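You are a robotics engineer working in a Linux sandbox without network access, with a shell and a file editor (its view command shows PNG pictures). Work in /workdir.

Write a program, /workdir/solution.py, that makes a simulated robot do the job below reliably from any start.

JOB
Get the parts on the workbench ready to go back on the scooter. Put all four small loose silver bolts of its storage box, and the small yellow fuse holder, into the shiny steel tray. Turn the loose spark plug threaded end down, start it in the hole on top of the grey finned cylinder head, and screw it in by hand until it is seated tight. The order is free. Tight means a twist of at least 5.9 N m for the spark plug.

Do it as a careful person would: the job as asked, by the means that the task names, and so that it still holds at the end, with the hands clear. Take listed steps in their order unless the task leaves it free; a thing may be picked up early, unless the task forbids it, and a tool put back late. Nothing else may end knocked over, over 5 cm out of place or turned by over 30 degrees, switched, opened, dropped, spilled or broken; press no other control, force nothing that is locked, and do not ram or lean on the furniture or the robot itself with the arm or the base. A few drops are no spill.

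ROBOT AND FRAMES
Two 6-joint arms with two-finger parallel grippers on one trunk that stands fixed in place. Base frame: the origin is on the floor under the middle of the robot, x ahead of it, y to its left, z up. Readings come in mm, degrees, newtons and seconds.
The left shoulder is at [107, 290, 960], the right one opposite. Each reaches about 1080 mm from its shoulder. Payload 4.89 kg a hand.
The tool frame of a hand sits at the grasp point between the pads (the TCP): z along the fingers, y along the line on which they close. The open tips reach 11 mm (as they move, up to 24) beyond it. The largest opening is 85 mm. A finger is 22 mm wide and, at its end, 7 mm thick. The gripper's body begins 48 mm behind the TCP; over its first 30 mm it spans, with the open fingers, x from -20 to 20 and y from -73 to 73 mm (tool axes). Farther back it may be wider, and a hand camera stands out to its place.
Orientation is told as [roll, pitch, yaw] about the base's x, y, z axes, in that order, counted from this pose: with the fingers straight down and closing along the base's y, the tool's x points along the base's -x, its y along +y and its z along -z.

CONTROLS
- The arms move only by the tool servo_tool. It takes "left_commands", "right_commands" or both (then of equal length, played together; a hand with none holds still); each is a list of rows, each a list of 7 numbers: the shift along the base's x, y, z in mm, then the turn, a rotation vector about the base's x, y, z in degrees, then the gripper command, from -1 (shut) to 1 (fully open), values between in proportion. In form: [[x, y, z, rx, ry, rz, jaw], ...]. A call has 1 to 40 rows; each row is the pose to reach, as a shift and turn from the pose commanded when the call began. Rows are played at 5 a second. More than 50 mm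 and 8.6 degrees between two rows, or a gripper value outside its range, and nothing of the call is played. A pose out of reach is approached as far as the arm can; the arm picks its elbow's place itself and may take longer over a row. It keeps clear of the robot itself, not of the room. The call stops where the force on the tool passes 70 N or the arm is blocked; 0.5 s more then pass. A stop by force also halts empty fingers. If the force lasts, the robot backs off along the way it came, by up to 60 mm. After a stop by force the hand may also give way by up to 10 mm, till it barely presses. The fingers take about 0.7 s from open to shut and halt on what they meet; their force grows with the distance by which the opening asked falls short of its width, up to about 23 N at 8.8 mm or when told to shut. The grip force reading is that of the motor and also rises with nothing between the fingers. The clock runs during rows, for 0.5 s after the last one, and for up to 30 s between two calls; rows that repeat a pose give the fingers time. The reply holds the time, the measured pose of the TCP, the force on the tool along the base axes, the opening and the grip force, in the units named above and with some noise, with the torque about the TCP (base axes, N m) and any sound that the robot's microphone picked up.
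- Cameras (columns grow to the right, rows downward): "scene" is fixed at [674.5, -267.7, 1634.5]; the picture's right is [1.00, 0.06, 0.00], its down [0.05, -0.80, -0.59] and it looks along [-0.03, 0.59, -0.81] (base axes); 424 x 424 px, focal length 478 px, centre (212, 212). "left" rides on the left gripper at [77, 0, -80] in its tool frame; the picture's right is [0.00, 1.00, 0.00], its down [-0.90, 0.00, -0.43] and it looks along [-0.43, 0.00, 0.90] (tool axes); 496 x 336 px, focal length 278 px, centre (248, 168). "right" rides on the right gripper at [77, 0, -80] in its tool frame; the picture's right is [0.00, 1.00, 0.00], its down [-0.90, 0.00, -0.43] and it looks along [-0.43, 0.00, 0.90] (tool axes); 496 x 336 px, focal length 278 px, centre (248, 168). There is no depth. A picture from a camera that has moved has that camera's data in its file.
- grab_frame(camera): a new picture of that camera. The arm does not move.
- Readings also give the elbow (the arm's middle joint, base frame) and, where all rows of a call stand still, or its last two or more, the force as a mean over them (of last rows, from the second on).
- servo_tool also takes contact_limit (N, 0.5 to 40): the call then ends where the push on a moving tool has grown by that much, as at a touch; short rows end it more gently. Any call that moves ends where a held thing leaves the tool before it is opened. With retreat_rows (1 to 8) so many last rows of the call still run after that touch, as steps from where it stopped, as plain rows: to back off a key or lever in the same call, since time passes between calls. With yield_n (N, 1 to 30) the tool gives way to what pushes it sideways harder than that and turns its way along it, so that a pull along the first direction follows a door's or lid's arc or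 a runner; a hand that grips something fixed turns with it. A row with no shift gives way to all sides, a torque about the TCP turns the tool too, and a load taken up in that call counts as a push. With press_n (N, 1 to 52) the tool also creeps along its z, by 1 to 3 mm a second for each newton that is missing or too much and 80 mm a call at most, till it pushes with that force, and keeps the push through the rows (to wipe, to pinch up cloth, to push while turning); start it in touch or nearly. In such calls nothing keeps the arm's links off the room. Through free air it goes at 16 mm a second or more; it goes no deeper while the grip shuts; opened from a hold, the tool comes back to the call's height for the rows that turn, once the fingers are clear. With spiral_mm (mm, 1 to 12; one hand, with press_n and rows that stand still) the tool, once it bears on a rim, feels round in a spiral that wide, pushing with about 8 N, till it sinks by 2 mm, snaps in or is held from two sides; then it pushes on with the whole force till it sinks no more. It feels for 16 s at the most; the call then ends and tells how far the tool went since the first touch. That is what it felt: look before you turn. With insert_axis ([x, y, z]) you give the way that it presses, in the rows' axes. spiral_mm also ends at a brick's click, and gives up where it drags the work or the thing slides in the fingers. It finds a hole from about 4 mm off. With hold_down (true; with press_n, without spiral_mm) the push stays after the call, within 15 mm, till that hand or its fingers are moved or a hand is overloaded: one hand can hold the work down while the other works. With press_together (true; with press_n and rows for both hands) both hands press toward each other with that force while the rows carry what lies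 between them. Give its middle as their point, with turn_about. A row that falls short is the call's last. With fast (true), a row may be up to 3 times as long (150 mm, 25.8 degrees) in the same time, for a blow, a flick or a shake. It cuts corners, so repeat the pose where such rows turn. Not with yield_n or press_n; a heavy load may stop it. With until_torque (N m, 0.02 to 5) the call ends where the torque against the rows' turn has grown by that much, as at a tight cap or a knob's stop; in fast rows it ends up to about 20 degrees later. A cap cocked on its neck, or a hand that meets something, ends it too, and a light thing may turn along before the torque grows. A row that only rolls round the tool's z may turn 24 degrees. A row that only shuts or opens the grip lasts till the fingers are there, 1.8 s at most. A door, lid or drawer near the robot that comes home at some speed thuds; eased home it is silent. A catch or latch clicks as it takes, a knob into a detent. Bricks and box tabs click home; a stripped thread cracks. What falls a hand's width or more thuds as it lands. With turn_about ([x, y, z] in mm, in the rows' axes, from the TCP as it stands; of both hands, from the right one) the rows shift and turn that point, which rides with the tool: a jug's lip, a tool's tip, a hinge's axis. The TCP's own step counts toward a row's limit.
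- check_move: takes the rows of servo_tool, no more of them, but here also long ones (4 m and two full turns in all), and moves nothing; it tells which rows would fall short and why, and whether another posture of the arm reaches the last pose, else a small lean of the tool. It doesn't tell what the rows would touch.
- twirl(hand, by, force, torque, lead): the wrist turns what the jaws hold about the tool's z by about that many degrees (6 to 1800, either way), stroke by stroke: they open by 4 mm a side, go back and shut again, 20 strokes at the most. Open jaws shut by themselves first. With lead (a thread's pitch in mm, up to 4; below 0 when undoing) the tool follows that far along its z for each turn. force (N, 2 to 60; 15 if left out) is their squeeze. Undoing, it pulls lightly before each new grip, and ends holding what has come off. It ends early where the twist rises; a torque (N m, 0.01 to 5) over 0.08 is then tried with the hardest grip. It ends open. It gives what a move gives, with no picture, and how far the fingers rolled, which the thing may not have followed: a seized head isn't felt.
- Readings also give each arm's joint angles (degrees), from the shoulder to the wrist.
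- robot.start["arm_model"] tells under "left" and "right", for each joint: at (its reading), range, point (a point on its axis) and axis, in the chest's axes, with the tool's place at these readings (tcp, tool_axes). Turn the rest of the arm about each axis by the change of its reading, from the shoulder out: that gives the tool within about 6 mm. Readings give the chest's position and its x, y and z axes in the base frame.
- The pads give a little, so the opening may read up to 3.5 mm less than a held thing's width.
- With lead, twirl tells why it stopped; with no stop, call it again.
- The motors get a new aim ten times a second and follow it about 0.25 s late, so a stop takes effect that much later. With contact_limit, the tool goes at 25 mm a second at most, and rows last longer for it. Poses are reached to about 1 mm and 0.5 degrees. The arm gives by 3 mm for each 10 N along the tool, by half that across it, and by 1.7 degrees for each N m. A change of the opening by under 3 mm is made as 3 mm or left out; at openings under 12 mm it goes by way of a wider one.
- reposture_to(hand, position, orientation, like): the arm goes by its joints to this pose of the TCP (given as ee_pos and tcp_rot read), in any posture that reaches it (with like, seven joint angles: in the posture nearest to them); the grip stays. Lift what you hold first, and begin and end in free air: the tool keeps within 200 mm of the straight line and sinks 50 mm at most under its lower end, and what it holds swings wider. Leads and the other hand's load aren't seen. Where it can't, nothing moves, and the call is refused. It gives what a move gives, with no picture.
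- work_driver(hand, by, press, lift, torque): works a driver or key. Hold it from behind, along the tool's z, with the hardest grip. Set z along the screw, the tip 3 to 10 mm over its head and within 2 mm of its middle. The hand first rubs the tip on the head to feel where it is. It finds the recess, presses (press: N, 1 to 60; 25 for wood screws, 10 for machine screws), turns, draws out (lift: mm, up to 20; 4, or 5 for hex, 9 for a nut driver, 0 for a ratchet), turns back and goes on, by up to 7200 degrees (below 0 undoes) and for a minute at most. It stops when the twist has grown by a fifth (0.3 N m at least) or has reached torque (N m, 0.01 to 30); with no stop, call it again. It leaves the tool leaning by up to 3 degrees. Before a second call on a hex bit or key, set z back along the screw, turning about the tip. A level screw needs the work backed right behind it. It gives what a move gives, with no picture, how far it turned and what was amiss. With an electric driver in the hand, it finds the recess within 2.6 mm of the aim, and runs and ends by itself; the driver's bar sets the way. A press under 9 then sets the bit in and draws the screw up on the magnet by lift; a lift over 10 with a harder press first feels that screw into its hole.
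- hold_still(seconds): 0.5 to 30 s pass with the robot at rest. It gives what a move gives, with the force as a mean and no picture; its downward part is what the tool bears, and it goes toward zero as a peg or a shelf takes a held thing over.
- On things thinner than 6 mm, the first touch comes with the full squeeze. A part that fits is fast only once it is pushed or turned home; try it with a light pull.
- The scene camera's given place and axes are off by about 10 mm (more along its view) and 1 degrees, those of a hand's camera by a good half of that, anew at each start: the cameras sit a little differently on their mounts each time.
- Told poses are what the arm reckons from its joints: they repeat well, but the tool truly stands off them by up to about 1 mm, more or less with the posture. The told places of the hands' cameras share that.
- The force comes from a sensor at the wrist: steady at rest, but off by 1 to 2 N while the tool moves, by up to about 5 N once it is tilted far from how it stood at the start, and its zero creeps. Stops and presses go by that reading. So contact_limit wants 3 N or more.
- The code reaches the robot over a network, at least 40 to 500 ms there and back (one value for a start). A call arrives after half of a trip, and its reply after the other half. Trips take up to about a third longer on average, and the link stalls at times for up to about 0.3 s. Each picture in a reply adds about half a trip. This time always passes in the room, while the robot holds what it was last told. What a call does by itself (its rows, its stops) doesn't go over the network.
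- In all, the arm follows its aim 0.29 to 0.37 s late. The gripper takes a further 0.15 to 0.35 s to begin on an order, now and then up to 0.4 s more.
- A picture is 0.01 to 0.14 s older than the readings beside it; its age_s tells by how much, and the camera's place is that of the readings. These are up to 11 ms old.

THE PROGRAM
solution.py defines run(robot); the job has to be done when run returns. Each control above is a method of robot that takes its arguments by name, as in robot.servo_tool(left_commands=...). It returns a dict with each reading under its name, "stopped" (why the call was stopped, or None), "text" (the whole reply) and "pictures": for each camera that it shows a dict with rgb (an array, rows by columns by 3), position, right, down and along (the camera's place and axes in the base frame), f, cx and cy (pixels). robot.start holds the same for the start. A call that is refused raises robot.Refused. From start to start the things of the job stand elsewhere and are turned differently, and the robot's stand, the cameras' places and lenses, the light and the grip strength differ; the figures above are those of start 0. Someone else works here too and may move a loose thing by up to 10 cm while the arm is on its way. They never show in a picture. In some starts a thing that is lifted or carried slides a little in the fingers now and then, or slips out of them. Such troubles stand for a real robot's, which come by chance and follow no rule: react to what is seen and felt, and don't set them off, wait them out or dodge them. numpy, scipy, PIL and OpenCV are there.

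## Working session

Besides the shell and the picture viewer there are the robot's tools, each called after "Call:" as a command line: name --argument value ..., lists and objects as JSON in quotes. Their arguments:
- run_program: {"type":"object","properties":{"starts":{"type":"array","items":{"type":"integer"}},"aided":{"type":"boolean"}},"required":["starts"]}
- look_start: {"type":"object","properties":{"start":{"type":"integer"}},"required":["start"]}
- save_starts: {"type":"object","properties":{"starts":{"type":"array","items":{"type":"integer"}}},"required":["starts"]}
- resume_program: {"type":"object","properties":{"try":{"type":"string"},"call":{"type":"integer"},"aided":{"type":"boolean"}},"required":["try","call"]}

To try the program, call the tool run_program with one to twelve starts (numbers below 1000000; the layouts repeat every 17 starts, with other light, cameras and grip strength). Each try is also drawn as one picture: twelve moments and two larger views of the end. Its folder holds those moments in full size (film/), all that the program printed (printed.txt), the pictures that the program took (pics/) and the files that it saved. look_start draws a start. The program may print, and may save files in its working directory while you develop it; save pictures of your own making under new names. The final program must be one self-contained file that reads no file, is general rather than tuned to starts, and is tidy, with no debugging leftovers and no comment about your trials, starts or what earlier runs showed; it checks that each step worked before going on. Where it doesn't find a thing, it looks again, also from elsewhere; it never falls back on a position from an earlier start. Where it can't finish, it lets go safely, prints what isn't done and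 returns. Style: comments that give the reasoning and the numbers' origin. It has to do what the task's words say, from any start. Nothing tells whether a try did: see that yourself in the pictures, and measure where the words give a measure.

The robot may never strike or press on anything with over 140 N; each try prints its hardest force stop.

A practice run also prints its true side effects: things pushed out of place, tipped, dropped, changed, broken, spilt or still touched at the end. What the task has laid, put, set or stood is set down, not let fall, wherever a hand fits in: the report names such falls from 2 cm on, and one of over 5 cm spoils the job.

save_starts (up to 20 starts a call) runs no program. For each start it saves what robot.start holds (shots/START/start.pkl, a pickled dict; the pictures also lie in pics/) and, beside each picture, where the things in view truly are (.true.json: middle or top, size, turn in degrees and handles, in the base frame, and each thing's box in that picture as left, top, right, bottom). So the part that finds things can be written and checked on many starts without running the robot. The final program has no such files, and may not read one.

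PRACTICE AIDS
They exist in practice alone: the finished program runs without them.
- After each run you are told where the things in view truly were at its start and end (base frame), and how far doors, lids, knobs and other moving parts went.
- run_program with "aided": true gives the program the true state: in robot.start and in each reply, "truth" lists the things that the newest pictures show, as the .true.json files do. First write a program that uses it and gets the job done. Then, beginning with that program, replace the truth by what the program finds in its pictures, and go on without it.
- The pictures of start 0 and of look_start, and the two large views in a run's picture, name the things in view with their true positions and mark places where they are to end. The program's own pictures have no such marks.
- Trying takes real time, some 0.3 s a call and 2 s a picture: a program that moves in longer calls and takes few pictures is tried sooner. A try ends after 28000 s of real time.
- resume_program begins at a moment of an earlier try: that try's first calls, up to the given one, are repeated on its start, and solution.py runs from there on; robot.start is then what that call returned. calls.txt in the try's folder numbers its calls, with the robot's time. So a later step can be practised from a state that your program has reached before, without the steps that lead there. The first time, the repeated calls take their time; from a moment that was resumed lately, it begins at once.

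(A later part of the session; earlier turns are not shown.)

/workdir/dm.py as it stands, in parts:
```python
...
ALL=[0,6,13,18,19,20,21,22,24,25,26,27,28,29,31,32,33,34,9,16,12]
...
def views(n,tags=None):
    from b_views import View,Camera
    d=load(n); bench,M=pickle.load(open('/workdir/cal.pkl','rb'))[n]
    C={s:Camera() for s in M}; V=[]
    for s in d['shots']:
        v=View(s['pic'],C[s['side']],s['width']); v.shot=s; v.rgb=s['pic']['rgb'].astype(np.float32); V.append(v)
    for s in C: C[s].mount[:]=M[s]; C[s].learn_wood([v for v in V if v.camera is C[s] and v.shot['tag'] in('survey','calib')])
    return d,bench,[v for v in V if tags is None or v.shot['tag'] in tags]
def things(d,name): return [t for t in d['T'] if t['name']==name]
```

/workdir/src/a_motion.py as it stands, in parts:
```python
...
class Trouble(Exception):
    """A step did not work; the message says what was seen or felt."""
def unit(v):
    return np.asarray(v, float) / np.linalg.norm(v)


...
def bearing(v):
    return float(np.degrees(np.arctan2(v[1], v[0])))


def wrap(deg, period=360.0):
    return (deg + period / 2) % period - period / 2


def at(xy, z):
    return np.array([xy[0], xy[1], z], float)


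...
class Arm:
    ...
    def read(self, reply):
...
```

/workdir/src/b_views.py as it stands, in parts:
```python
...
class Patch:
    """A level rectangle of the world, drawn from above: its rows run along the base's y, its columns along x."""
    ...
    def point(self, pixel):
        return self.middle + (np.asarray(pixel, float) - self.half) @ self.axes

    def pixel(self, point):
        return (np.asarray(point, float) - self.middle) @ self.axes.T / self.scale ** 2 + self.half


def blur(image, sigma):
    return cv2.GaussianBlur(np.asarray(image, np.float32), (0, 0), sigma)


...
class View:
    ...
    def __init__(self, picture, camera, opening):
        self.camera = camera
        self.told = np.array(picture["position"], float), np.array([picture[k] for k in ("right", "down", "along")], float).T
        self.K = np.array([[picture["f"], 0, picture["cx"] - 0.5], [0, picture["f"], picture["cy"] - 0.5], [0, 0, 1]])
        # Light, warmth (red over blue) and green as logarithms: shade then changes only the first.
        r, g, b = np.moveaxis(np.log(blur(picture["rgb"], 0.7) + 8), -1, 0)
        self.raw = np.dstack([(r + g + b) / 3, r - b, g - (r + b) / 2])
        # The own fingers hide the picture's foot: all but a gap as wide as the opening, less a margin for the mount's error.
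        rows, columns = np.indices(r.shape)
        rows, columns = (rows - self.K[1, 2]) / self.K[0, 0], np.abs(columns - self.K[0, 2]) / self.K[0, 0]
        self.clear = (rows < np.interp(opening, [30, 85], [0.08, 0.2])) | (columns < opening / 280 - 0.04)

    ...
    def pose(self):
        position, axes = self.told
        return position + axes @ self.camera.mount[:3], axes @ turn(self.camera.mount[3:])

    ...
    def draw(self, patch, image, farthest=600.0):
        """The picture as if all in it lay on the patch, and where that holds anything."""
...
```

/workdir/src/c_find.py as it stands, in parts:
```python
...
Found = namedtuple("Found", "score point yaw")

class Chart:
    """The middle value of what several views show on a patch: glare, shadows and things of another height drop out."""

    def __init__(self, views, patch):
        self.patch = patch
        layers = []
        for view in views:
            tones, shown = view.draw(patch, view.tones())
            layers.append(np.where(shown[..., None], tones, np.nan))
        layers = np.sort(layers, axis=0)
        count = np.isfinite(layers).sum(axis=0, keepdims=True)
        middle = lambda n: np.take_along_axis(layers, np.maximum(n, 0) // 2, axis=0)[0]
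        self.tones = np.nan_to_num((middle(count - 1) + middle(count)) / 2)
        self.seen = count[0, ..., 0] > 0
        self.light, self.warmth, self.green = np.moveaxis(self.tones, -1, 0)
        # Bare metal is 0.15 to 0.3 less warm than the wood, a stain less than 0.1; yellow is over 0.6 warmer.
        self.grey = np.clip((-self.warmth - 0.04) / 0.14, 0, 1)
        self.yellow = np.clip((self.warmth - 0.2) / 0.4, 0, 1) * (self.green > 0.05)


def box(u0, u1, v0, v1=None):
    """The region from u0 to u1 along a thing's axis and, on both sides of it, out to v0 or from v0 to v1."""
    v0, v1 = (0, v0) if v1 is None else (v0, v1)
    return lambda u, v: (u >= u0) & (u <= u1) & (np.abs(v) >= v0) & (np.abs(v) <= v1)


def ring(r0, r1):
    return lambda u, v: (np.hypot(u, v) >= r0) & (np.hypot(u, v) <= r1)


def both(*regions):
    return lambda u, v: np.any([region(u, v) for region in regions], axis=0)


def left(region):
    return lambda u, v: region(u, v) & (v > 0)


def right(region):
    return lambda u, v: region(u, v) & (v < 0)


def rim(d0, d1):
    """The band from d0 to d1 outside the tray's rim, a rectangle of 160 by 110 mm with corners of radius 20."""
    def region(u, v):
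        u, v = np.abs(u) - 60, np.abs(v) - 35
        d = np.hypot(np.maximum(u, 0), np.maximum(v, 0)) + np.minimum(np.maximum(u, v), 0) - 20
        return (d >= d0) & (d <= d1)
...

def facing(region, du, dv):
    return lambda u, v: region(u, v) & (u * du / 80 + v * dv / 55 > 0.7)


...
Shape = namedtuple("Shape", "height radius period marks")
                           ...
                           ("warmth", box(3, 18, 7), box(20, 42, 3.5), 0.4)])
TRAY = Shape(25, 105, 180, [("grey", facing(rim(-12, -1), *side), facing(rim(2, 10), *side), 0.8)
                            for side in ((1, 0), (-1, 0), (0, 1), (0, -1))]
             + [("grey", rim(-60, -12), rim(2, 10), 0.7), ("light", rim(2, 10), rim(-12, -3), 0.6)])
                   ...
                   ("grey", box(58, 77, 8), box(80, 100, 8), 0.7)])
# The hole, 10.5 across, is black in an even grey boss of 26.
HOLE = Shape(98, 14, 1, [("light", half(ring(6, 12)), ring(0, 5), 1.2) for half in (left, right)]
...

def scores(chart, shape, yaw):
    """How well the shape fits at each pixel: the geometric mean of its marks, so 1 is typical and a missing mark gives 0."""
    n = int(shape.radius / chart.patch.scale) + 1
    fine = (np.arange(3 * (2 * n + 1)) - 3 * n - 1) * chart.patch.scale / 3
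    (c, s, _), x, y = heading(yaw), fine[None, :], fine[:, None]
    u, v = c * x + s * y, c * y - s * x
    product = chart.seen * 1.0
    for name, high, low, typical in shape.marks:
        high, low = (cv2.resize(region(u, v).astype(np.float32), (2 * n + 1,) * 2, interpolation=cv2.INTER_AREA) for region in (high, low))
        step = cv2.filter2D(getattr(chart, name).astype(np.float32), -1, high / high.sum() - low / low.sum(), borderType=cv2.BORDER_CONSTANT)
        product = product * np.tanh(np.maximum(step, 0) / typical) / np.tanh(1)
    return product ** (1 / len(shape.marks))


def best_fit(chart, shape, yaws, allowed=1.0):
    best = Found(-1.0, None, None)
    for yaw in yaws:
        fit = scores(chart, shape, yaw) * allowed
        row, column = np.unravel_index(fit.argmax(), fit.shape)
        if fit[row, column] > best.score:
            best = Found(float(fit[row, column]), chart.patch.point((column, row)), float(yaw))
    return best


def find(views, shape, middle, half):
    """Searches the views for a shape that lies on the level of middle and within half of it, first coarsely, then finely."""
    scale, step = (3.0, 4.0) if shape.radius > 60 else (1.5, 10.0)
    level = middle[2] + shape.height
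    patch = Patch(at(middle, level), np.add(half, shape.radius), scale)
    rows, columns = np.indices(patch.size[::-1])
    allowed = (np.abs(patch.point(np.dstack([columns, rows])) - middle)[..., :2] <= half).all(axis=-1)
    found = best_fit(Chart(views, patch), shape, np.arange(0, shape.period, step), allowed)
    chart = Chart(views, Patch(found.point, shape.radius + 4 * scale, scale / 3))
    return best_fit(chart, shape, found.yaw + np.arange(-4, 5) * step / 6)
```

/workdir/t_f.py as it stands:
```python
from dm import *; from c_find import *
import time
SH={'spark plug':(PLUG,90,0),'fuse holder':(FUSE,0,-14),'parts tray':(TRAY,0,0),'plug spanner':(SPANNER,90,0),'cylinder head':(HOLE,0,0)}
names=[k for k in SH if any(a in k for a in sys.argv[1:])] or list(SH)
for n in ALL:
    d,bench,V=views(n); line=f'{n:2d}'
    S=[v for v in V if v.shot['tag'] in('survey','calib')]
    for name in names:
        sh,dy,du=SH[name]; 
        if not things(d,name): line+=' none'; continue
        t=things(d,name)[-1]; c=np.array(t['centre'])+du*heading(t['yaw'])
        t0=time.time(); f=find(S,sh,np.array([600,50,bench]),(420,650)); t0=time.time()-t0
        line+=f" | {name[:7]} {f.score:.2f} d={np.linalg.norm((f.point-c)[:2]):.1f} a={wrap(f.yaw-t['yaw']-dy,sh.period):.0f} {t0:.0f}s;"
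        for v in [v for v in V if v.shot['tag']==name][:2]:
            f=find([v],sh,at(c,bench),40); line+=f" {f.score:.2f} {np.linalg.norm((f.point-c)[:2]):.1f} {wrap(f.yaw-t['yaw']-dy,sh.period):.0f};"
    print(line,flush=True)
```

View /workdir/v/a.png

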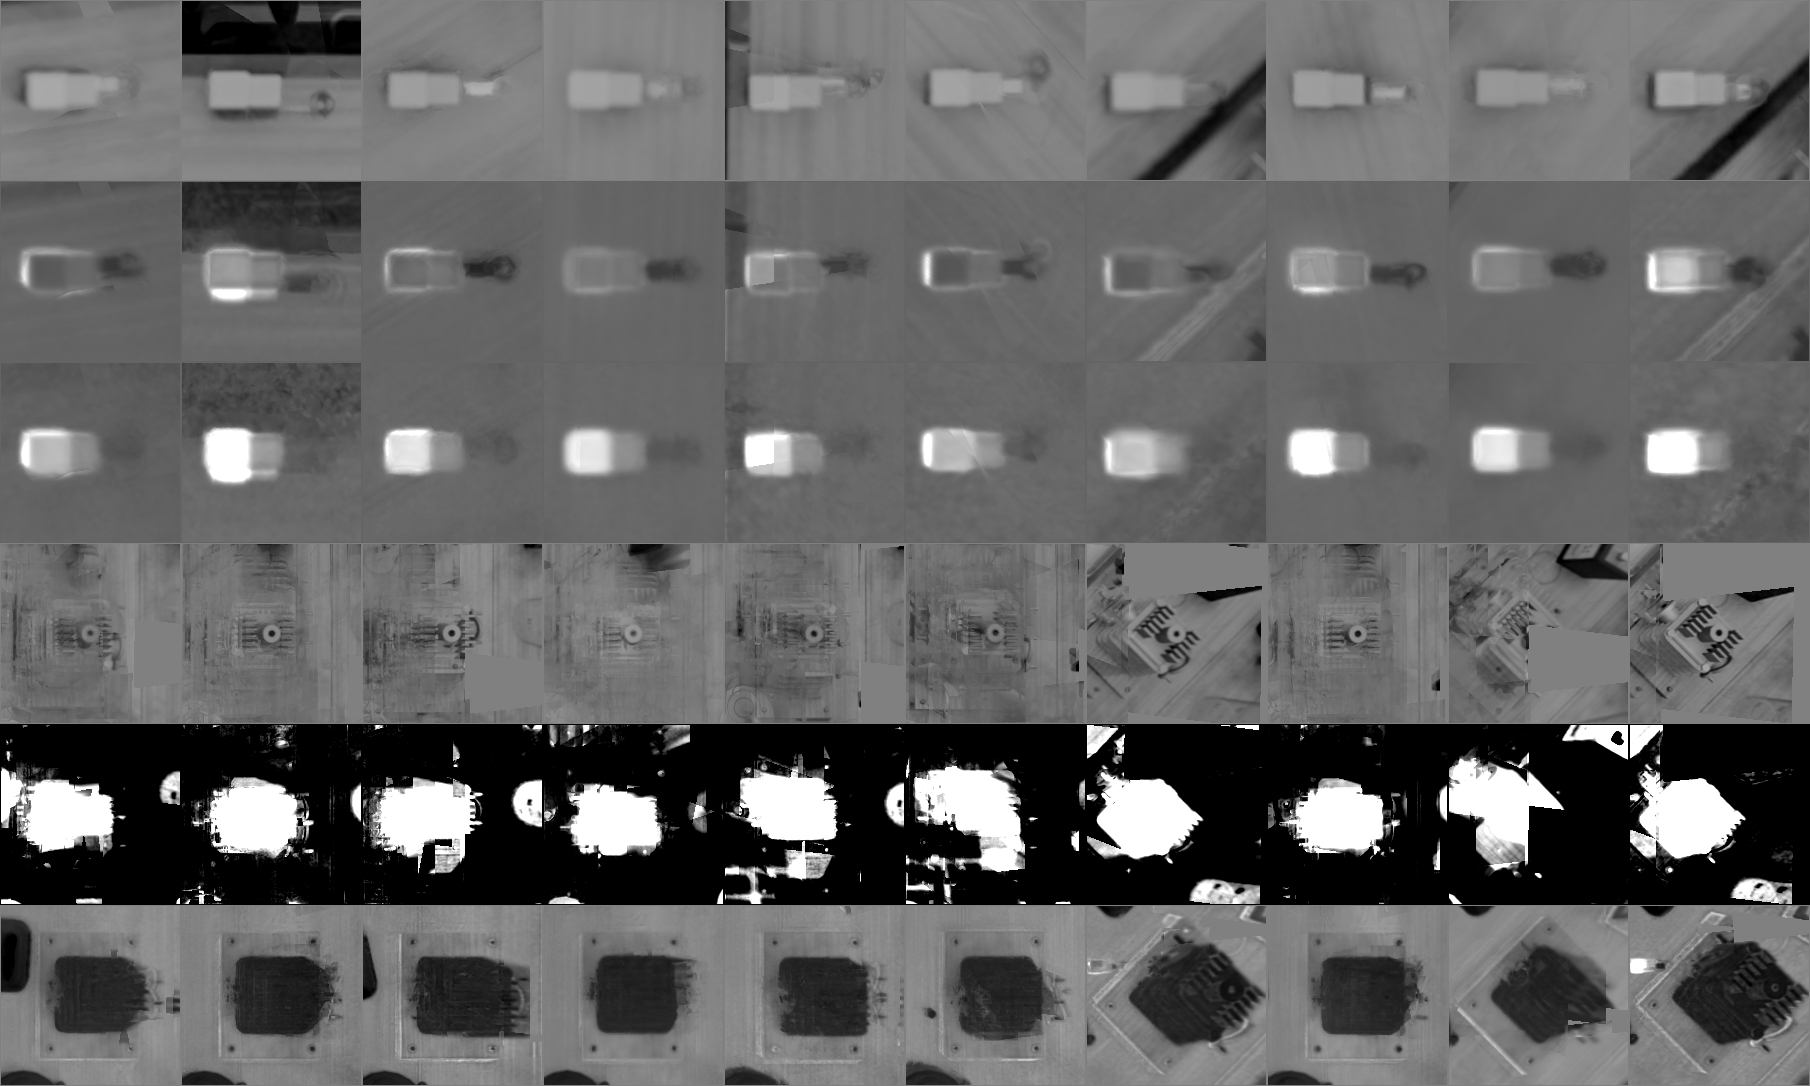

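```bash
cd /workdir && python3 - <<'E'
s=open('src/c_find.py').read()
a=s.index('class Chart'); b=s.index('def box(')
s=s[:a]+'''class Chart:
    """A patch as the three nearest views of each spot show it. Their middle value drops glare and the arm's shadow."""

    def __init__(self, views, patch):
        self.patch = patch
        points, layers, distances = patch.points(), [], []
        for view in views:
            tones, shown = view.draw(patch, view.tones())
            layers.append(np.where(shown[..., None], tones, np.nan))
            distances.append(np.where(shown, np.linalg.norm(points - view.pose()[0], axis=-1), np.inf).astype(np.float32))
        nearest = np.argsort(distances, axis=0)[:3, ..., None]
        layers = np.sort(np.take_along_axis(np.array(layers), nearest, axis=0), axis=0)
        count = np.isfinite(layers).sum(axis=0, keepdims=True)
        middle = lambda n: np.take_along_axis(layers, np.maximum(n, 0) // 2, axis=0)[0]
        self.tones = np.nan_to_num((middle(count - 1) + middle(count)) / 2)
        self.seen = count[0, ..., 0] > 0
        self.light, self.warmth, self.green = np.moveaxis(self.tones, -1, 0)
        # Bare metal is 0.15 to 0.3 less warm than the wood, a stain less than 0.1.
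        self.grey = np.clip((-self.warmth - 0.04) / 0.14, 0, 1)
        self.rough = np.abs(self.light - blur(self.light, 3 / patch.scale))


'''+s[b:]
a=s.index('FUSE = '); b=s.index('TRAY = ')
s=s[:a]+'''YELLOW, TAN = box(-18, 2, 9), box(3, 18, 8)
FUSE = Shape(10, 30, 360, [("green", YELLOW, beside, 0.15) for beside in
                           (left(box(-18, 2, 10, 15)), right(box(-18, 2, 10, 15)), box(-25, -19, 9))]
             + [("green", YELLOW, TAN, 0.1), ("green", TAN, both(box(3, 18, 9, 14), box(19, 25, 9)), 0.08)])
'''+s[b:]
a=s.index('# The hole, 10.5'); b=s.index('def scores')
s=s[:a]+'''# The hole, 10.5 across, is black in a boss of 26; grey fins stand round that.
HOLE = Shape(98, 46, 1, [("light", facing(ring(6, 12), *side), ring(0, 5), 0.8) for side in SIDES]
             + [("grey", facing(ring(6, 40), *side), None, 1.0) for side in SIDES] + [("rough", ring(20, 44), None, 0.2)])


'''+s[b:]
s=s.replace('''    return lambda u, v: region(u, v) & (u * du / 80 + v * dv / 55 > 0.7)
''','''    return lambda u, v: region(u, v) & (u * du + v * dv > aspect ** (abs(du) - abs(dv)) * np.abs(u * dv + v * du))


SIDES = (1, 0), (-1, 0), (0, 1), (0, -1)
''').replace("def facing(region, du, dv):","def facing(region, du, dv, aspect=1.0):")
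s=s.replace('''[("grey", facing(rim(-12, -1), *side), facing(rim(2, 10), *side), 0.8)
                            for side in ((1, 0), (-1, 0), (0, 1), (0, -1))]''','''[("grey", facing(rim(-12, -1), *side, 1.45), facing(rim(2, 10), *side, 1.45), 0.8) for side in SIDES]''')
a=s.index('    product = chart.seen'); b=s.index('def best_fit')
s=s[:a]+'''
    def mean(region):
        if region is None:
            return 0
        cover = cv2.resize(region(u, v).astype(np.float32), (2 * n + 1,) * 2, interpolation=cv2.INTER_AREA)
        return cover / cover.sum()

    product = chart.seen * 1.0
    for name, high, low, typical in shape.marks:
        step = cv2.filter2D(getattr(chart, name), -1, mean(high) - mean(low), borderType=cv2.BORDER_CONSTANT)
        # No mark counts for much more than is typical, or a glare could make up for a weak one.
        product = product * np.tanh(np.maximum(step, 0) / typical * 0.7) / np.tanh(0.7)
    return product ** (1 / len(shape.marks))


'''+s[b:]
s=s.replace('''    rows, columns = np.indices(patch.size[::-1])
    allowed = (np.abs(patch.point(np.dstack([columns, rows])) - middle)[..., :2] <= half).all(axis=-1)
''','''    allowed = (np.abs(patch.points() - middle)[..., :2] <= half).all(axis=-1)
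''').replace("found.yaw + np.arange(-4, 5) * step / 6)","found.yaw + np.arange(-7, 8) * step / 10 if shape.period > 1 else [0])")
s+='''

def find_bolts(chart):
    """Small grey spots with wood all round. A bolt is 14 across and 22 long; yaw is None where it looks round, as on end."""
    scale = chart.patch.scale
    disc = lambda mm: cv2.getStructuringElement(cv2.MORPH_ELLIPSE, (int(mm / scale) | 1,) * 2)
    warmth = blur(np.minimum(chart.warmth, 0.05), 1.0 / scale)
    deficit = cv2.morphologyEx(warmth, cv2.MORPH_BLACKHAT, disc(25)) * chart.seen
    # The flange's underside mirrors the wood and parts head and shank; closing by 5 mm joins them.
    labels, _ = ndimage.label(cv2.morphologyEx((deficit > 0.09).astype(np.uint8), cv2.MORPH_CLOSE, disc(5)))
    bolts, margin = [], int(10 / scale)
    for label, (rows, columns) in enumerate(ndimage.find_objects(labels), 1):
        near = np.s_[max(rows.start - margin, 0):rows.stop + margin, max(columns.start - margin, 0):columns.stop + margin]
        spot = labels[near] == label
        if not 60 < spot.sum() * scale ** 2 < 450:
            continue
        points = chart.patch.point(np.argwhere(spot)[:, ::-1] + [near[1].start, near[0].start])
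        axes = np.linalg.eigh(np.cov(points[:, :2].T))[1]
        spread = points[:, :2] @ axes
        width, length = np.ptp(spread, axis=0) + scale
        if not (7 < width < 22 and length < 31):
            continue
        gap = ndimage.distance_transform_edt(~spot) * scale
        around = (gap > 1.5) & (gap < 5)
        level = np.median(warmth[near][around])
        depth = level - np.percentile(warmth[near][spot], 15)
        free = np.mean(((warmth[near] > level - depth / 2) & chart.seen[near])[around])
        if level > -0.14 and depth > 0.1:
            middle = at(axes @ (spread.max(axis=0) + spread.min(axis=0)) / 2, points[0, 2])
            score = min(depth / 0.18, 1) * free ** 4 * np.clip(1.6 + 2 * np.median(chart.light[near][around]), 0.6, 1)
            bolts.append(Found(float(score), middle, bearing(axes[:, 1]) if length > 1.35 * width else None))
    return sorted(bolts, key=lambda bolt: -bolt.score)
'''
open('src/c_find.py','w').write(s)
s=open('src/b_views.py').read()
s=s.replace('''    def pixel(self, point):''','''    def points(self):
        return self.point(np.dstack(np.meshgrid(*map(np.arange, self.size))))

    def pixel(self, point):''')
open('src/b_views.py','w').write(s)
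E
cat > t_bolt.py <<'E'
from dm import *; from c_find import *
for n in ALL:
    d,bench,V=views(n); S=[v for v in V if v.shot['tag'] in('survey','calib')]
    B=find_bolts(Chart(S,Patch([600,50,bench+9],(450,650),1.2)))
    T=[np.array(t['centre']) for t in things(d,'box bolt')]
    line=f'{n:2d}'
    for b in B:
        e=min(np.linalg.norm((b.point-t)[:2]) for t in T)
        if e<8: line+=f' T{b.score:.2f}/{e:.0f}'
        elif b.score>0.3:
            o=min([t for t in d['T'] if t['name']!='box bolt'],key=lambda t:np.linalg.norm((b.point-t['centre'])[:2]))
            line+=f" [{b.score:.2f} {o['name'][:5]} {np.linalg.norm((b.point-o['centre'])[:2]):.0f}]"
    line+=' ||'
    for v in V:
        if v.shot['tag']!='box bolt': continue
        bs=[t for t in v.shot['truth'] if t['name']=='box bolt']
        if not bs: continue
        t=min(bs,key=lambda t:np.linalg.norm((np.array(t['centre'])-v.shot['p'])[:2]))
        B=find_bolts(Chart([v],Patch(at(t['centre'],bench+9),45,0.6)))
        if not B: line+=' MISS'; continue
        b=min(B,key=lambda b:np.linalg.norm((b.point-t['centre'])[:2]))
        line+=f" {b.score:.1f}/{np.linalg.norm((b.point-t['centre'])[:2]):.0f}/"+('L' if t['tilt']>45 else 's')+('-' if b.yaw is None else f"{wrap(b.yaw-t['yaw'],180):.0f}")
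    print(line,flush=True)
E
(python3 t_f.py fuse head > v/o1.txt &  python3 t_bolt.py > v/o2.txt; wait); cat v/o1.txt v/o2.txt
```

```text
 0 | fuse ho 1.51 d=4.5 a=1 6s; 1.50 3.5 3; 1.56 4.3 -1; | cylinde 0.99 d=1.8 a=0 2s; 1.19 1.0 0; 1.15 1.0 0;
 6 | fuse ho 1.34 d=2.8 a=6 6s; 1.56 1.4 1; 1.51 0.5 -2; | cylinde 1.00 d=1.8 a=0 2s; 1.14 2.5 0; 1.08 2.5 0;
13 | fuse ho 1.43 d=11.1 a=-99 6s; 1.56 6.5 0; 1.59 9.9 -92; | cylinde 0.92 d=2.2 a=0 2s; 1.15 3.0 0; 1.11 1.5 0;
18 | fuse ho 1.49 d=3.3 a=5 6s; 1.43 1.6 2; 1.52 1.8 2; | cylinde 0.99 d=0.7 a=0 2s; 1.14 1.1 0; 1.04 1.1 0;
19 | fuse ho 1.39 d=4.0 a=-6 6s; 1.53 4.5 6; 1.52 3.0 0; | cylinde 0.92 d=1.1 a=0 2s; 1.12 1.0 0; 1.15 2.7 0;
20 | fuse ho 1.49 d=4.7 a=3 5s; 1.50 4.5 2; 1.55 4.5 -14; | cylinde 1.01 d=2.1 a=0 2s; 1.13 1.6 0; 1.18 1.6 0;
21 | fuse ho 1.10 d=620.2 a=93 5s; 1.56 10.6 -90; 1.58 11.3 177; | cylinde 0.89 d=1.1 a=0 2s; 1.07 0.7 0; 1.07 1.6 0;
22 | fuse ho 1.41 d=4.7 a=-3 5s; 1.46 3.8 -3; 1.53 12.7 -178; | cylinde 0.95 d=1.5 a=0 2s; 1.14 1.1 0; 1.04 1.4 0;
24 | fuse ho 1.48 d=2.7 a=2 5s; 1.45 4.5 -1; 1.50 3.5 7; | cylinde 1.09 d=0.5 a=0 2s; 1.11 0.5 0; 1.11 0.7 0;
25 | fuse ho 1.37 d=1.8 a=-2 5s; 1.51 8.5 -77; 1.54 10.5 -175; | cylinde 1.08 d=0.0 a=0 2s; 1.12 0.0 0; 1.17 1.0 0;
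26 | fuse ho 1.46 d=4.3 a=-23 5s; 1.53 3.2 -1; 1.48 3.0 -7; | cylinde 0.93 d=1.0 a=0 2s; 1.12 0.7 0; 1.07 1.6 0;
27 | fuse ho 1.18 d=0.9 a=-1 5s; 1.53 2.7 1; 1.59 9.2 -91; | cylinde 0.99 d=0.7 a=0 2s; 1.10 1.6 0; 1.16 2.0 0;
28 | fuse ho 1.13 d=1.6 a=-2 5s; 1.46 9.7 -105; 1.47 2.5 1; | cylinde 0.95 d=0.0 a=0 2s; 1.07 0.5 0; 1.13 1.0 0;
29 | fuse ho 1.53 d=3.9 a=-2 5s; 1.55 8.7 -101; 1.59 3.6 3; | cylinde 0.80 d=251.8 a=0 2s; 1.20 1.1 0; 1.11 1.0 0;
31 | fuse ho 1.32 d=3.0 a=-3 5s; 1.52 9.0 -104; 1.55 3.2 -1; | cylinde 0.97 d=0.5 a=0 2s; 1.15 1.5 0; 1.06 0.0 0;
32 | fuse ho 1.09 d=4.6 a=-1 5s; 1.43 0.7 2; 1.48 2.1 1; | cylinde 0.99 d=1.6 a=0 2s; 1.15 1.0 0; 1.06 1.4 0;
33 | fuse ho 1.54 d=4.9 a=-3 5s; 1.47 3.5 -3; 1.44 0.7 0; | cylinde 1.07 d=0.0 a=0 2s; 1.16 0.0 0; 1.17 0.5 0;
34 | fuse ho 0.98 d=3.4 a=0 5s; 1.46 2.9 1; 1.48 3.0 -1; | cylinde 0.89 d=0.7 a=0 2s; 1.17 0.5 0; 1.10 0.5 0;
 9 | fuse ho 1.53 d=6.9 a=-42 5s; 1.51 3.2 -1; 1.52 3.9 -7; | cylinde 0.95 d=0.5 a=0 2s; 1.15 0.7 0; 1.07 0.7 0;
16 | fuse ho 1.45 d=3.3 a=0 5s; 1.44 2.5 -2; 1.48 4.3 -2; | cylinde 1.07 d=0.5 a=0 2s; 1.14 0.5 0; 1.15 0.7 0;
12 | fuse ho 1.51 d=3.5 a=-3 6s; 1.55 8.9 -102; 1.60 4.3 1; | cylinde 0.79 d=578.6 a=0 2s; 1.17 0.5 0; 1.08 1.1 0;
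 0 T1.00/3 T1.00/1 T1.00/2 T1.00/0 [0.77 cylin 111] [0.39 cylin 92] [0.34 drive 128] [0.31 spark 107] || 0.9/2/L1 0.6/2/L3 1.0/1/L4 0.6/2/L8 0.5/4/s- 0.9/3/s- 0.7/4/s- 0.6/3/s-
 6 T1.00/1 T1.00/2 [1.00 cylin 104] T1.00/2 [1.00 fuse  21] [1.00 cylin 99] [0.99 cylin 103] [0.94 cylin 99] [0.89 10 mm 111] T0.85/1 [0.80 cylin 98] [0.35 drive 131] [0.30 cylin 72] || 0.6/1/L6 0.6/2/L1 0.9/4/L4 0.6/3/L10 0.8/6/s- 0.6/6/s- MISS 0.6/5/s-25
13 T1.00/3 [1.00 fuse  17] T1.00/3 T1.00/2 T1.00/1 || 0.8/3/L5 1.0/2/L3 0.9/9/L86 1.0/6/L89 0.9/3/s- 1.0/2/s- 1.0/4/s- 0.9/2/s-
18 T1.00/1 T1.00/0 T1.00/3 [1.00 fuse  21] T0.91/1 [0.79 measu 96] [0.78 8 mm  357] [0.77 scour 204] [0.68 measu 99] [0.68 measu 97] [0.68 8 mm  402] [0.66 cylin 99] [0.64 measu 104] [0.60 motor 20] [0.49 cylin 98] || 0.6/0/L6 0.6/1/L1 0.6/0/L11 0.8/0/L6 0.7/3/s- 0.6/3/s- 0.9/3/s- 0.6/1/s-64
19 T1.00/3 T1.00/2 [1.00 cylin 97] T1.00/2 [1.00 fuse  20] T1.00/1 [0.93 cylin 111] [0.92 cylin 99] [0.89 measu 104] [0.60 drive 196] [0.59 motor 15] [0.50 measu 95] [0.50 plug  458] [0.32 spark 106] [0.31 drive 129] || 0.6/1/L6 0.8/3/L1 0.6/1/L9 0.9/3/L7 1.0/5/s- 1.0/2/s- 1.0/4/s- 1.0/2/s-
20 T1.00/1 T1.00/1 [1.00 cylin 102] T1.00/2 [1.00 fuse  19] [1.00 cylin 97] T1.00/2 [0.36 measu 92] [0.32 spark 108] || 0.6/2/L4 0.9/1/L2 0.6/2/L8 1.0/2/L7 0.9/1/s- 0.7/1/s- 1.0/2/s- 1.0/3/s-
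21 T1.00/2 [1.00 fuse  16] T1.00/1 T1.00/1 T1.00/1 [0.97 cylin 96] [0.94 cylin 111] [0.85 cylin 99] [0.70 fuse  21] [0.60 drive 198] [0.47 drive 485] [0.46 plug  460] [0.41 measu 102] [0.38 spark 259] [0.34 spark 107] || 0.6/1/L5 0.7/2/L3 0.6/1/L8 0.7/2/L6 1.0/13/L- MISS 0.9/4/s- 1.0/3/s-
22 T1.00/1 T1.00/0 T1.00/2 [1.00 cylin 98] T1.00/2 [1.00 cylin 103] [1.00 fuse  15] [0.98 cylin 97] [0.95 cylin 101] [0.94 cylin 104] [0.79 cylin 105] [0.39 motor 14] [0.32 parts 138] || 0.6/1/L2 0.6/0/L3 0.9/1/L6 0.6/2/L6 0.8/4/s- 0.6/4/s- 0.9/5/s- 0.6/4/s-22
24 T1.00/3 [1.00 scoot 89] T1.00/1 T1.00/0 [1.00 cylin 99] T1.00/3 [1.00 cylin 103] [1.00 cylin 101] [1.00 fuse  19] [0.83 cylin 98] [0.78 cylin 103] [0.33 drive 125] || 0.6/1/L6 0.7/1/L3 0.6/0/L6 0.9/1/L7 0.6/3/s- 0.6/2/s- 0.6/3/s- 0.7/4/s-
25 T1.00/1 T1.00/1 [1.00 cylin 106] [1.00 cylin 111] [1.00 fuse  18] [1.00 cylin 104] [1.00 cylin 99] T1.00/1 T1.00/2 [0.82 cylin 101] [0.39 fuse  156] [0.30 drive 128] || 0.6/1/L6 0.8/1/L3 MISS MISS 0.9/4/s- MISS 0.7/4/s- MISS
26 T1.00/1 T1.00/2 [1.00 cylin 104] [1.00 cylin 99] T1.00/3 T1.00/3 [0.94 cylin 99] [0.88 cylin 99] [0.43 motor 7] || 0.6/0/L6 0.9/2/L4 1.0/2/L5 0.6/2/L9 0.8/4/s- 0.7/4/s- 0.8/4/s- 0.6/4/s-
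27 T1.00/2 T1.00/0 T1.00/3 [1.00 fuse  189] [0.98 cylin 106] T0.97/2 [0.88 cylin 97] [0.44 fuse  21] [0.34 fuse  84] || 0.6/1/L6 0.9/2/L3 0.4/57/L14 MISS 0.7/4/s- MISS 0.9/4/s- 0.7/3/s-
28 T1.00/2 T1.00/2 [1.00 cylin 101] T1.00/4 [1.00 cylin 99] [1.00 fuse  20] T1.00/1 [1.00 cylin 103] [0.93 cylin 104] [0.90 cylin 92] [0.60 plug  180] [0.42 cylin 78] || 0.7/0/L3 0.9/1/L3 0.6/0/L10 0.9/1/L5 0.6/3/s- 1.0/2/s- 0.8/4/s- 0.6/4/s-
29 T1.00/1 T1.00/1 T1.00/1 T1.00/1 [1.00 fuse  21] [0.86 cylin 114] || 1.0/1/L2 0.7/0/L4 1.0/2/L8 1.0/0/L7 0.9/4/s- 0.9/4/s- 0.9/4/s- 0.9/4/s-
31 T1.00/1 T1.00/0 [1.00 scoot 103] T1.00/0 [1.00 fuse  18] T1.00/1 [0.91 cylin 104] [0.81 cylin 99] [0.79 measu 99] [0.74 10 mm 434] [0.51 motor 9] || 0.6/1/L6 0.7/1/L2 MISS 0.6/2/s-29 0.9/0/L5 0.6/1/L11 1.0/3/s- 1.0/3/s-
32 T1.00/1 T1.00/2 T1.00/1 [1.00 cylin 99] T1.00/1 [1.00 cylin 106] [1.00 fuse  15] [0.75 fuse  22] [0.66 cylin 103] [0.47 cylin 100] [0.41 cylin 76] || 0.8/2/L2 0.6/1/L5 0.9/2/L6 0.6/1/L10 0.8/5/s- 0.6/4/s- 1.0/4/s- 1.0/3/s-
33 T1.00/0 T1.00/1 [1.00 cylin 101] [1.00 cylin 99] [1.00 cylin 105] T1.00/2 T1.00/1 [0.93 new a 228] [0.81 cylin 101] [0.54 cylin 109] [0.33 cylin 101] || 0.7/0/L4 0.8/1/L2 1.0/1/L70 1.0/4/L-68 1.0/4/s- 0.7/4/s- 1.0/4/s- 1.0/4/s-
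34 T1.00/5 T1.00/2 T1.00/1 T1.00/2 [1.00 fuse  17] [0.95 cylin 90] [0.77 cylin 114] [0.73 plug  90] [0.33 drive 128] || 0.7/1/L1 MISS 1.0/1/L5 0.6/1/L6 0.6/3/s- 0.8/3/s- 0.6/3/s- 0.6/3/s-
 9 T1.00/1 T1.00/1 [1.00 cylin 105] [1.00 cylin 96] [1.00 cylin 93] T1.00/2 T1.00/3 [0.92 cylin 100] [0.60 motor 3] [0.33 drive 132] [0.31 scoot 59] || 0.6/0/L4 0.6/1/L5 1.0/2/L5 MISS 0.6/3/s- 0.7/2/s- 0.7/4/s- 0.6/3/s-
16 T1.00/0 T1.00/0 [1.00 cylin 99] [1.00 cylin 104] T1.00/2 [1.00 fuse  20] T1.00/1 [0.95 cylin 104] [0.72 cylin 102] [0.36 spark 107] || 1.0/4/L- 1.0/2/L69 0.6/2/L-5 0.5/52/L- 0.8/4/s- MISS 1.0/4/s- 1.0/7/s-29
12 T1.00/2 T1.00/1 T1.00/2 T1.00/1 [1.00 fuse  20] [0.60 drive 261] [0.59 cylin 96] [0.43 cylin 74] [0.30 parts 92] || 1.0/1/L4 0.6/1/L4 1.0/2/L8 1.0/3/L7 0.8/3/s- 0.7/3/s- 0.8/3/s- 0.8/2/s-
```

```bash
cd /workdir && python3 - <<'E'
s=open('src/c_find.py').read()
a=s.index('YELLOW, TAN = '); b=s.index('TRAY = ')
s=s[:a]+'''YELLOW, TAN = box(-18, 2, 9), box(6, 18, 8)
FUSE = Shape(10, 30, 360, [("tint", YELLOW, half(box(-18, 2, 11, 16)), 1.0) for half in (left, right)]
             + [("tint", TAN, half(box(6, 18, 10, 15)), 1.0) for half in (left, right)]
             + [("tint", YELLOW, box(-25, -20, 9), 1.0), ("tint", box(12, 18, 8), box(20, 25, 8), 1.0),
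                ("green", YELLOW, TAN, 0.08), ("light", box(-18, 18, 8), None, 0.1)])
'''+s[b:]
s=s.replace('''        self.rough =''','''        # Yellow plastic is 0.15 to 0.5 greener than the wood, tan plastic 0.1; the dark is too noisy to tell.
        self.tint = np.clip((self.green - 0.02) / 0.07, 0, 1) * np.clip(self.light + 1.5, 0, 1)
        self.rough =''')
s=s.replace('''

def scores(''','''
HOLE_EDGE = Shape(98, 8, 1, [("light", facing(ring(5.3, 7), *side), facing(ring(3.5, 5.2), *side), 1.2) for side in SIDES])


def scores(''').replace("0.2)])\n\nHOLE_EDGE","0.2)])\nHOLE_EDGE")
s=s.replace(''' * np.clip(1.6 + 2 * np.median(chart.light[near][around]), 0.6, 1)''','')
s+='''

def sight_hole(views, guess):
    """The hole's middle: where the rays through the middle of its edge meet. Also how far they miss that point."""
    starts, rays = [], []
    for view in views:
        found = best_fit(Chart([view], Patch(guess, 16, 0.16)), HOLE_EDGE, [0])
        if found.score > 0.4:
            starts.append(view.pose()[0])
            rays.append(unit(found.point - starts[-1]))
    if len(rays) < 2:
        raise Trouble("the hole's edge is not to be seen")
    across = np.array([np.eye(3) - np.outer(ray, ray) for ray in rays])
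    point = np.linalg.solve(across.sum(axis=0), np.einsum("nij,nj->i", across, starts))
    return point, np.linalg.norm(np.einsum("nij,nj->ni", across, point - starts), axis=1).max()


def fin_direction(views, hole):
    """The fins on top of the head run across the prevailing change of light."""
    chart = Chart(views, Patch(hole, 42, 0.7))
    dy, dx = np.gradient(blur(chart.light, 1))
    fins = chart.seen & (np.linalg.norm(chart.patch.points() - hole, axis=-1) > 20)
    return np.degrees(np.angle(((dx + 1j * dy) ** 2)[fins].sum())) / 2 + 90
'''
open('src/c_find.py','w').write(s)
s=open('src/b_views.py').read()
s=s.replace("0.7) + 8)","0.7) + 3)")
open('src/b_views.py','w').write(s)
E
cat > t_h.py <<'E'
from dm import *; from c_find import *
for n in ALL:
    d,bench,V=views(n,('cylinder head',)); t=things(d,'cylinder head')[-1]
    p,m=sight_hole(V,at(t['centre'],898)+[2,-2,1])
    print(n,p-at(t['centre'],898),'%.2f'%m,'%.1f'%wrap(fin_direction(V,p)-t['yaw']-90,180),end=' | ')
E
(python3 t_f.py fuse > v/o1.txt; python3 t_h.py >> v/o1.txt) &  python3 t_bolt.py > v/o2.txt; wait; cat v/o1.txt; echo; sed 's/\[[0-9.]* cylin [0-9]*\]//g; s/\[[0-9.]* fuse  [0-9][0-9]\]//g; s/\[0.[34][^]]*\]//g; s/  */ /g' v/o2.txt
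```

```text
 0 | fuse ho 0.99 d=3.5 a=0 8s; 0.09 6.1 157; 1.06 1.8 -1;
 6 | fuse ho 1.02 d=1.8 a=3 8s; 0.00 63.1 -39; 0.00 150.6 59;
13 | fuse ho 0.98 d=3.2 a=5 8s; 0.92 3.0 1; 0.88 2.0 1;
18 | fuse ho 0.95 d=1.7 a=2 9s; 1.03 0.7 0; 1.10 0.5 0;
19 | fuse ho 0.94 d=1.2 a=-3 8s; 0.00 40.7 -103; 0.00 43.7 114;
20 | fuse ho 1.02 d=1.9 a=1 8s; 0.00 150.6 16; 0.00 50.1 -174;
21 | fuse ho 0.92 d=2.4 a=-3 9s; 0.01 58.2 -171; 0.00 68.5 -154;
22 | fuse ho 0.99 d=2.7 a=-1 8s; 0.92 3.0 -4; 0.01 64.2 67;
24 | fuse ho 1.05 d=1.7 a=1 8s; 0.95 1.5 0; 0.01 55.2 103;
25 | fuse ho 0.99 d=1.5 a=-1 8s; 0.00 150.6 83; 0.00 150.6 83;
26 | fuse ho 0.77 d=1.9 a=-1 8s; 0.88 0.7 -2; 1.06 1.6 -1;
27 | fuse ho 1.03 d=2.0 a=1 8s; 0.00 59.5 -152; 0.00 57.3 -163;
28 | fuse ho 0.98 d=1.6 a=0 8s; 0.00 41.0 109; 0.93 1.1 1;
29 | fuse ho 0.87 d=1.2 a=0 7s; 0.00 150.6 -16; 0.00 150.6 -16;
31 | fuse ho 1.01 d=2.5 a=-1 8s; 0.00 40.7 -118; 0.00 150.6 -6;
32 | fuse ho 1.02 d=4.0 a=-1 8s; 0.53 5.4 3; 1.06 2.1 1;
33 | fuse ho 1.03 d=2.2 a=1 8s; 0.98 1.6 -2; 0.00 45.3 1;
34 | fuse ho 0.94 d=3.1 a=0 8s; 0.87 1.5 1; 1.04 2.0 -2;
 9 | fuse ho 0.88 d=0.2 a=-1 8s; 0.00 150.6 73; 1.07 0.7 -1;
16 | fuse ho 1.02 d=1.0 a=2 8s; 0.83 1.1 -1; 0.00 68.8 11;
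12 | fuse ho 0.00 d=577.3 a=138 9s; 0.00 150.6 -16; 0.00 59.8 87;
0 [-0.03 -0.98  0.24] 0.13 5.9 | 6 [ 0.52 -1.11  4.49] 0.22 0.7 | 13 [-0.61 -0.53 -2.52] 1.03 -5.0 | 18 [-0.55  0.87  0.16] 0.12 3.1 | 19 [-0.38 -0.45 -1.02] 0.53 -2.5 | 20 [-0.2   0.13 -2.66] 0.28 -2.7 | 21 [-0.21 -0.11 -0.77] 0.41 -4.6 | 22 [0.78 0.64 0.81] 0.31 3.0 | 24 [-0.35  0.35  1.73] 0.12 2.4 | 25 [ 0.03 -0.25 -0.47] 0.12 -2.1 | 26 [ 0.04 -0.55  2.49] 0.72 -1.4 | 27 [ 0.12 -0.03 -3.56] 0.07 -3.0 | 28 [ 0.25 -0.14 -1.08] 0.08 -4.0 | 29 [0.85 0.13 0.26] 0.03 5.5 | 31 [-0.01  0.65 -1.26] 0.16 -1.2 | 32 [ 0.1  -0.92  0.88] 0.34 0.4 | 33 [-0.14 -0.06  0.27] 0.04 -2.3 | 34 [-0.16  0.19  0.72] 0.30 5.0 | 9 [-0.77 -0.24  0.91] 0.07 -0.0 | 16 [ 0.51  0.44 -0.65] 0.09 -2.0 | 12 [ 0.71 -0.43 -0.99] 0.19 7.2 | 
 0 T1.00/3 T1.00/1 T1.00/2 T1.00/0 || 1.0/2/L1 1.0/2/L3 1.0/1/L4 1.0/2/L7 0.8/4/s- 1.0/3/s- 1.0/4/s- 1.0/4/s-
 6 [1.00 10 mm 111] T1.00/1 T1.00/2 T1.00/2 T1.00/1 [1.00 lid 33] [0.58 lid 9] || 1.0/1/L6 1.0/2/L1 1.0/4/L4 1.0/3/L9 1.0/6/s- 1.0/6/s- MISS MISS
13 T1.00/3 T1.00/3 T1.00/1 T1.00/0 || 1.0/3/L6 1.0/2/L3 1.0/9/L86 1.0/6/L-90 1.0/3/s- 1.0/2/s- 1.0/4/s- 1.0/2/s-
18 T1.00/1 T1.00/0 T1.00/0 T1.00/4 [1.00 motor 11] [1.00 motor 20] [0.88 motor 59] [0.86 scour 204] [0.81 8 mm 357] [0.80 measu 97] [0.72 measu 97] [0.71 measu 103] [0.70 8 mm 402] || 1.0/1/L6 1.0/2/L-2 1.0/0/L11 1.0/1/L6 0.9/3/s- 1.0/3/s- 1.0/3/s- MISS
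19 T1.00/3 T1.00/2 T1.00/2 T1.00/2 [1.00 motor 26] [1.00 motor 15] [0.85 measu 104] || 1.0/1/L7 1.0/3/L2 1.0/1/L9 1.0/3/L7 1.0/5/s- 1.0/2/s- 1.0/4/s- 1.0/2/s-
20 T1.00/1 T1.00/1 T1.00/2 T1.00/2 || 1.0/2/L4 1.0/1/L2 1.0/2/L9 1.0/2/L7 1.0/0/s- 1.0/1/s- 1.0/2/s- 1.0/3/s-
21 T1.00/2 T1.00/1 T1.00/1 T1.00/1 [1.00 motor 26] [1.00 motor 14] [1.00 drive 198] [0.80 drive 485] [0.77 plug 461] [0.53 fuse 200] || 1.0/1/L5 1.0/2/L3 1.0/1/L8 1.0/2/L6 1.0/12/L- 0.1/43/s56 1.0/4/s- 1.0/3/s-
22 T1.00/1 T1.00/1 T1.00/2 T1.00/2 || 1.0/2/L3 1.0/1/L3 1.0/1/L7 1.0/1/L7 1.0/4/s- 1.0/4/s- 1.0/5/s- 1.0/4/s-
24 T1.00/3 [1.00 scoot 89] T1.00/1 T1.00/1 T1.00/3 || 1.0/1/L6 1.0/1/L4 1.0/0/L7 1.0/1/L7 1.0/3/s- 1.0/2/s- 1.0/3/s- 1.0/4/s-
25 T1.00/1 T1.00/1 T1.00/1 T1.00/2 || 1.0/1/L6 1.0/1/L3 MISS MISS 1.0/4/s- MISS 1.0/4/s- 1.0/3/s-
26 T1.00/1 T1.00/2 T1.00/3 T1.00/3 [1.00 motor 7] || 1.0/1/L5 1.0/2/L4 1.0/2/L5 1.0/2/L9 1.0/4/s- 1.0/5/s- 1.0/4/s- 1.0/4/s-
27 T1.00/2 T1.00/1 T1.00/3 [1.00 fuse 189] T1.00/2 || 1.0/1/L6 1.0/2/L3 0.6/57/L12 MISS 1.0/4/s- 0.9/2/s- 1.0/4/s- 1.0/3/s-
28 T1.00/2 T1.00/2 T1.00/4 T1.00/1 [1.00 plug 180] [1.00 drive 306] || 1.0/0/L3 1.0/1/L3 1.0/0/L9 1.0/1/L5 1.0/3/s- 1.0/2/s- 1.0/5/s- 1.0/4/s-
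29 T1.00/1 T1.00/1 T1.00/1 T1.00/1 [0.89 motor 13] || 1.0/1/L2 1.0/0/L5 1.0/2/L7 1.0/0/L8 1.0/4/s- 1.0/4/s- 1.0/4/s- 1.0/4/s-
31 T1.00/1 T1.00/1 [1.00 scoot 103] T1.00/0 T1.00/1 [0.89 10 mm 434] [0.81 measu 98] [0.71 motor 10] || 1.0/1/L6 1.0/1/L2 MISS 1.0/2/s- 1.0/1/L5 1.0/1/L11 1.0/3/s- 1.0/3/s-
32 T1.00/1 T1.00/2 T1.00/2 T1.00/0 || 1.0/2/L2 1.0/1/L6 1.0/2/L6 1.0/1/L10 1.0/5/s- 1.0/4/s- 1.0/4/s- 1.0/3/s-
33 T1.00/0 T1.00/0 T1.00/2 T1.00/1 [0.96 new a 228] || 1.0/0/L5 1.0/1/L3 1.0/1/L70 1.0/4/L-68 1.0/4/s- 1.0/4/s- 1.0/4/s- 1.0/4/s-
34 T1.00/5 T1.00/2 T1.00/1 T1.00/2 [0.77 plug 90] || 1.0/1/L2 MISS 1.0/1/L5 1.0/1/L5 1.0/3/s- 1.0/3/s- 1.0/4/s- 1.0/3/s-
 9 T1.00/1 T1.00/1 T1.00/2 T1.00/3 [1.00 motor 3] || 1.0/0/L5 1.0/1/L5 1.0/2/L6 MISS 1.0/3/s- 1.0/3/s- 1.0/4/s- 1.0/3/s-
16 T1.00/0 T1.00/0 T1.00/2 T1.00/1 || 1.0/4/L- 1.0/2/L68 1.0/2/L-6 0.8/52/L- 1.0/4/s- MISS 1.0/4/s- 1.0/3/s-
12 T1.00/2 T1.00/1 T1.00/2 T1.00/1 [1.00 fuse 240] [1.00 drive 261] [1.00 motor 15] [0.55 parts 302] || 1.0/1/L4 1.0/2/L4 1.0/2/L7 1.0/3/L8 1.0/3/s- 1.0/3/s- 1.0/3/s- 1.0/2/s-
```

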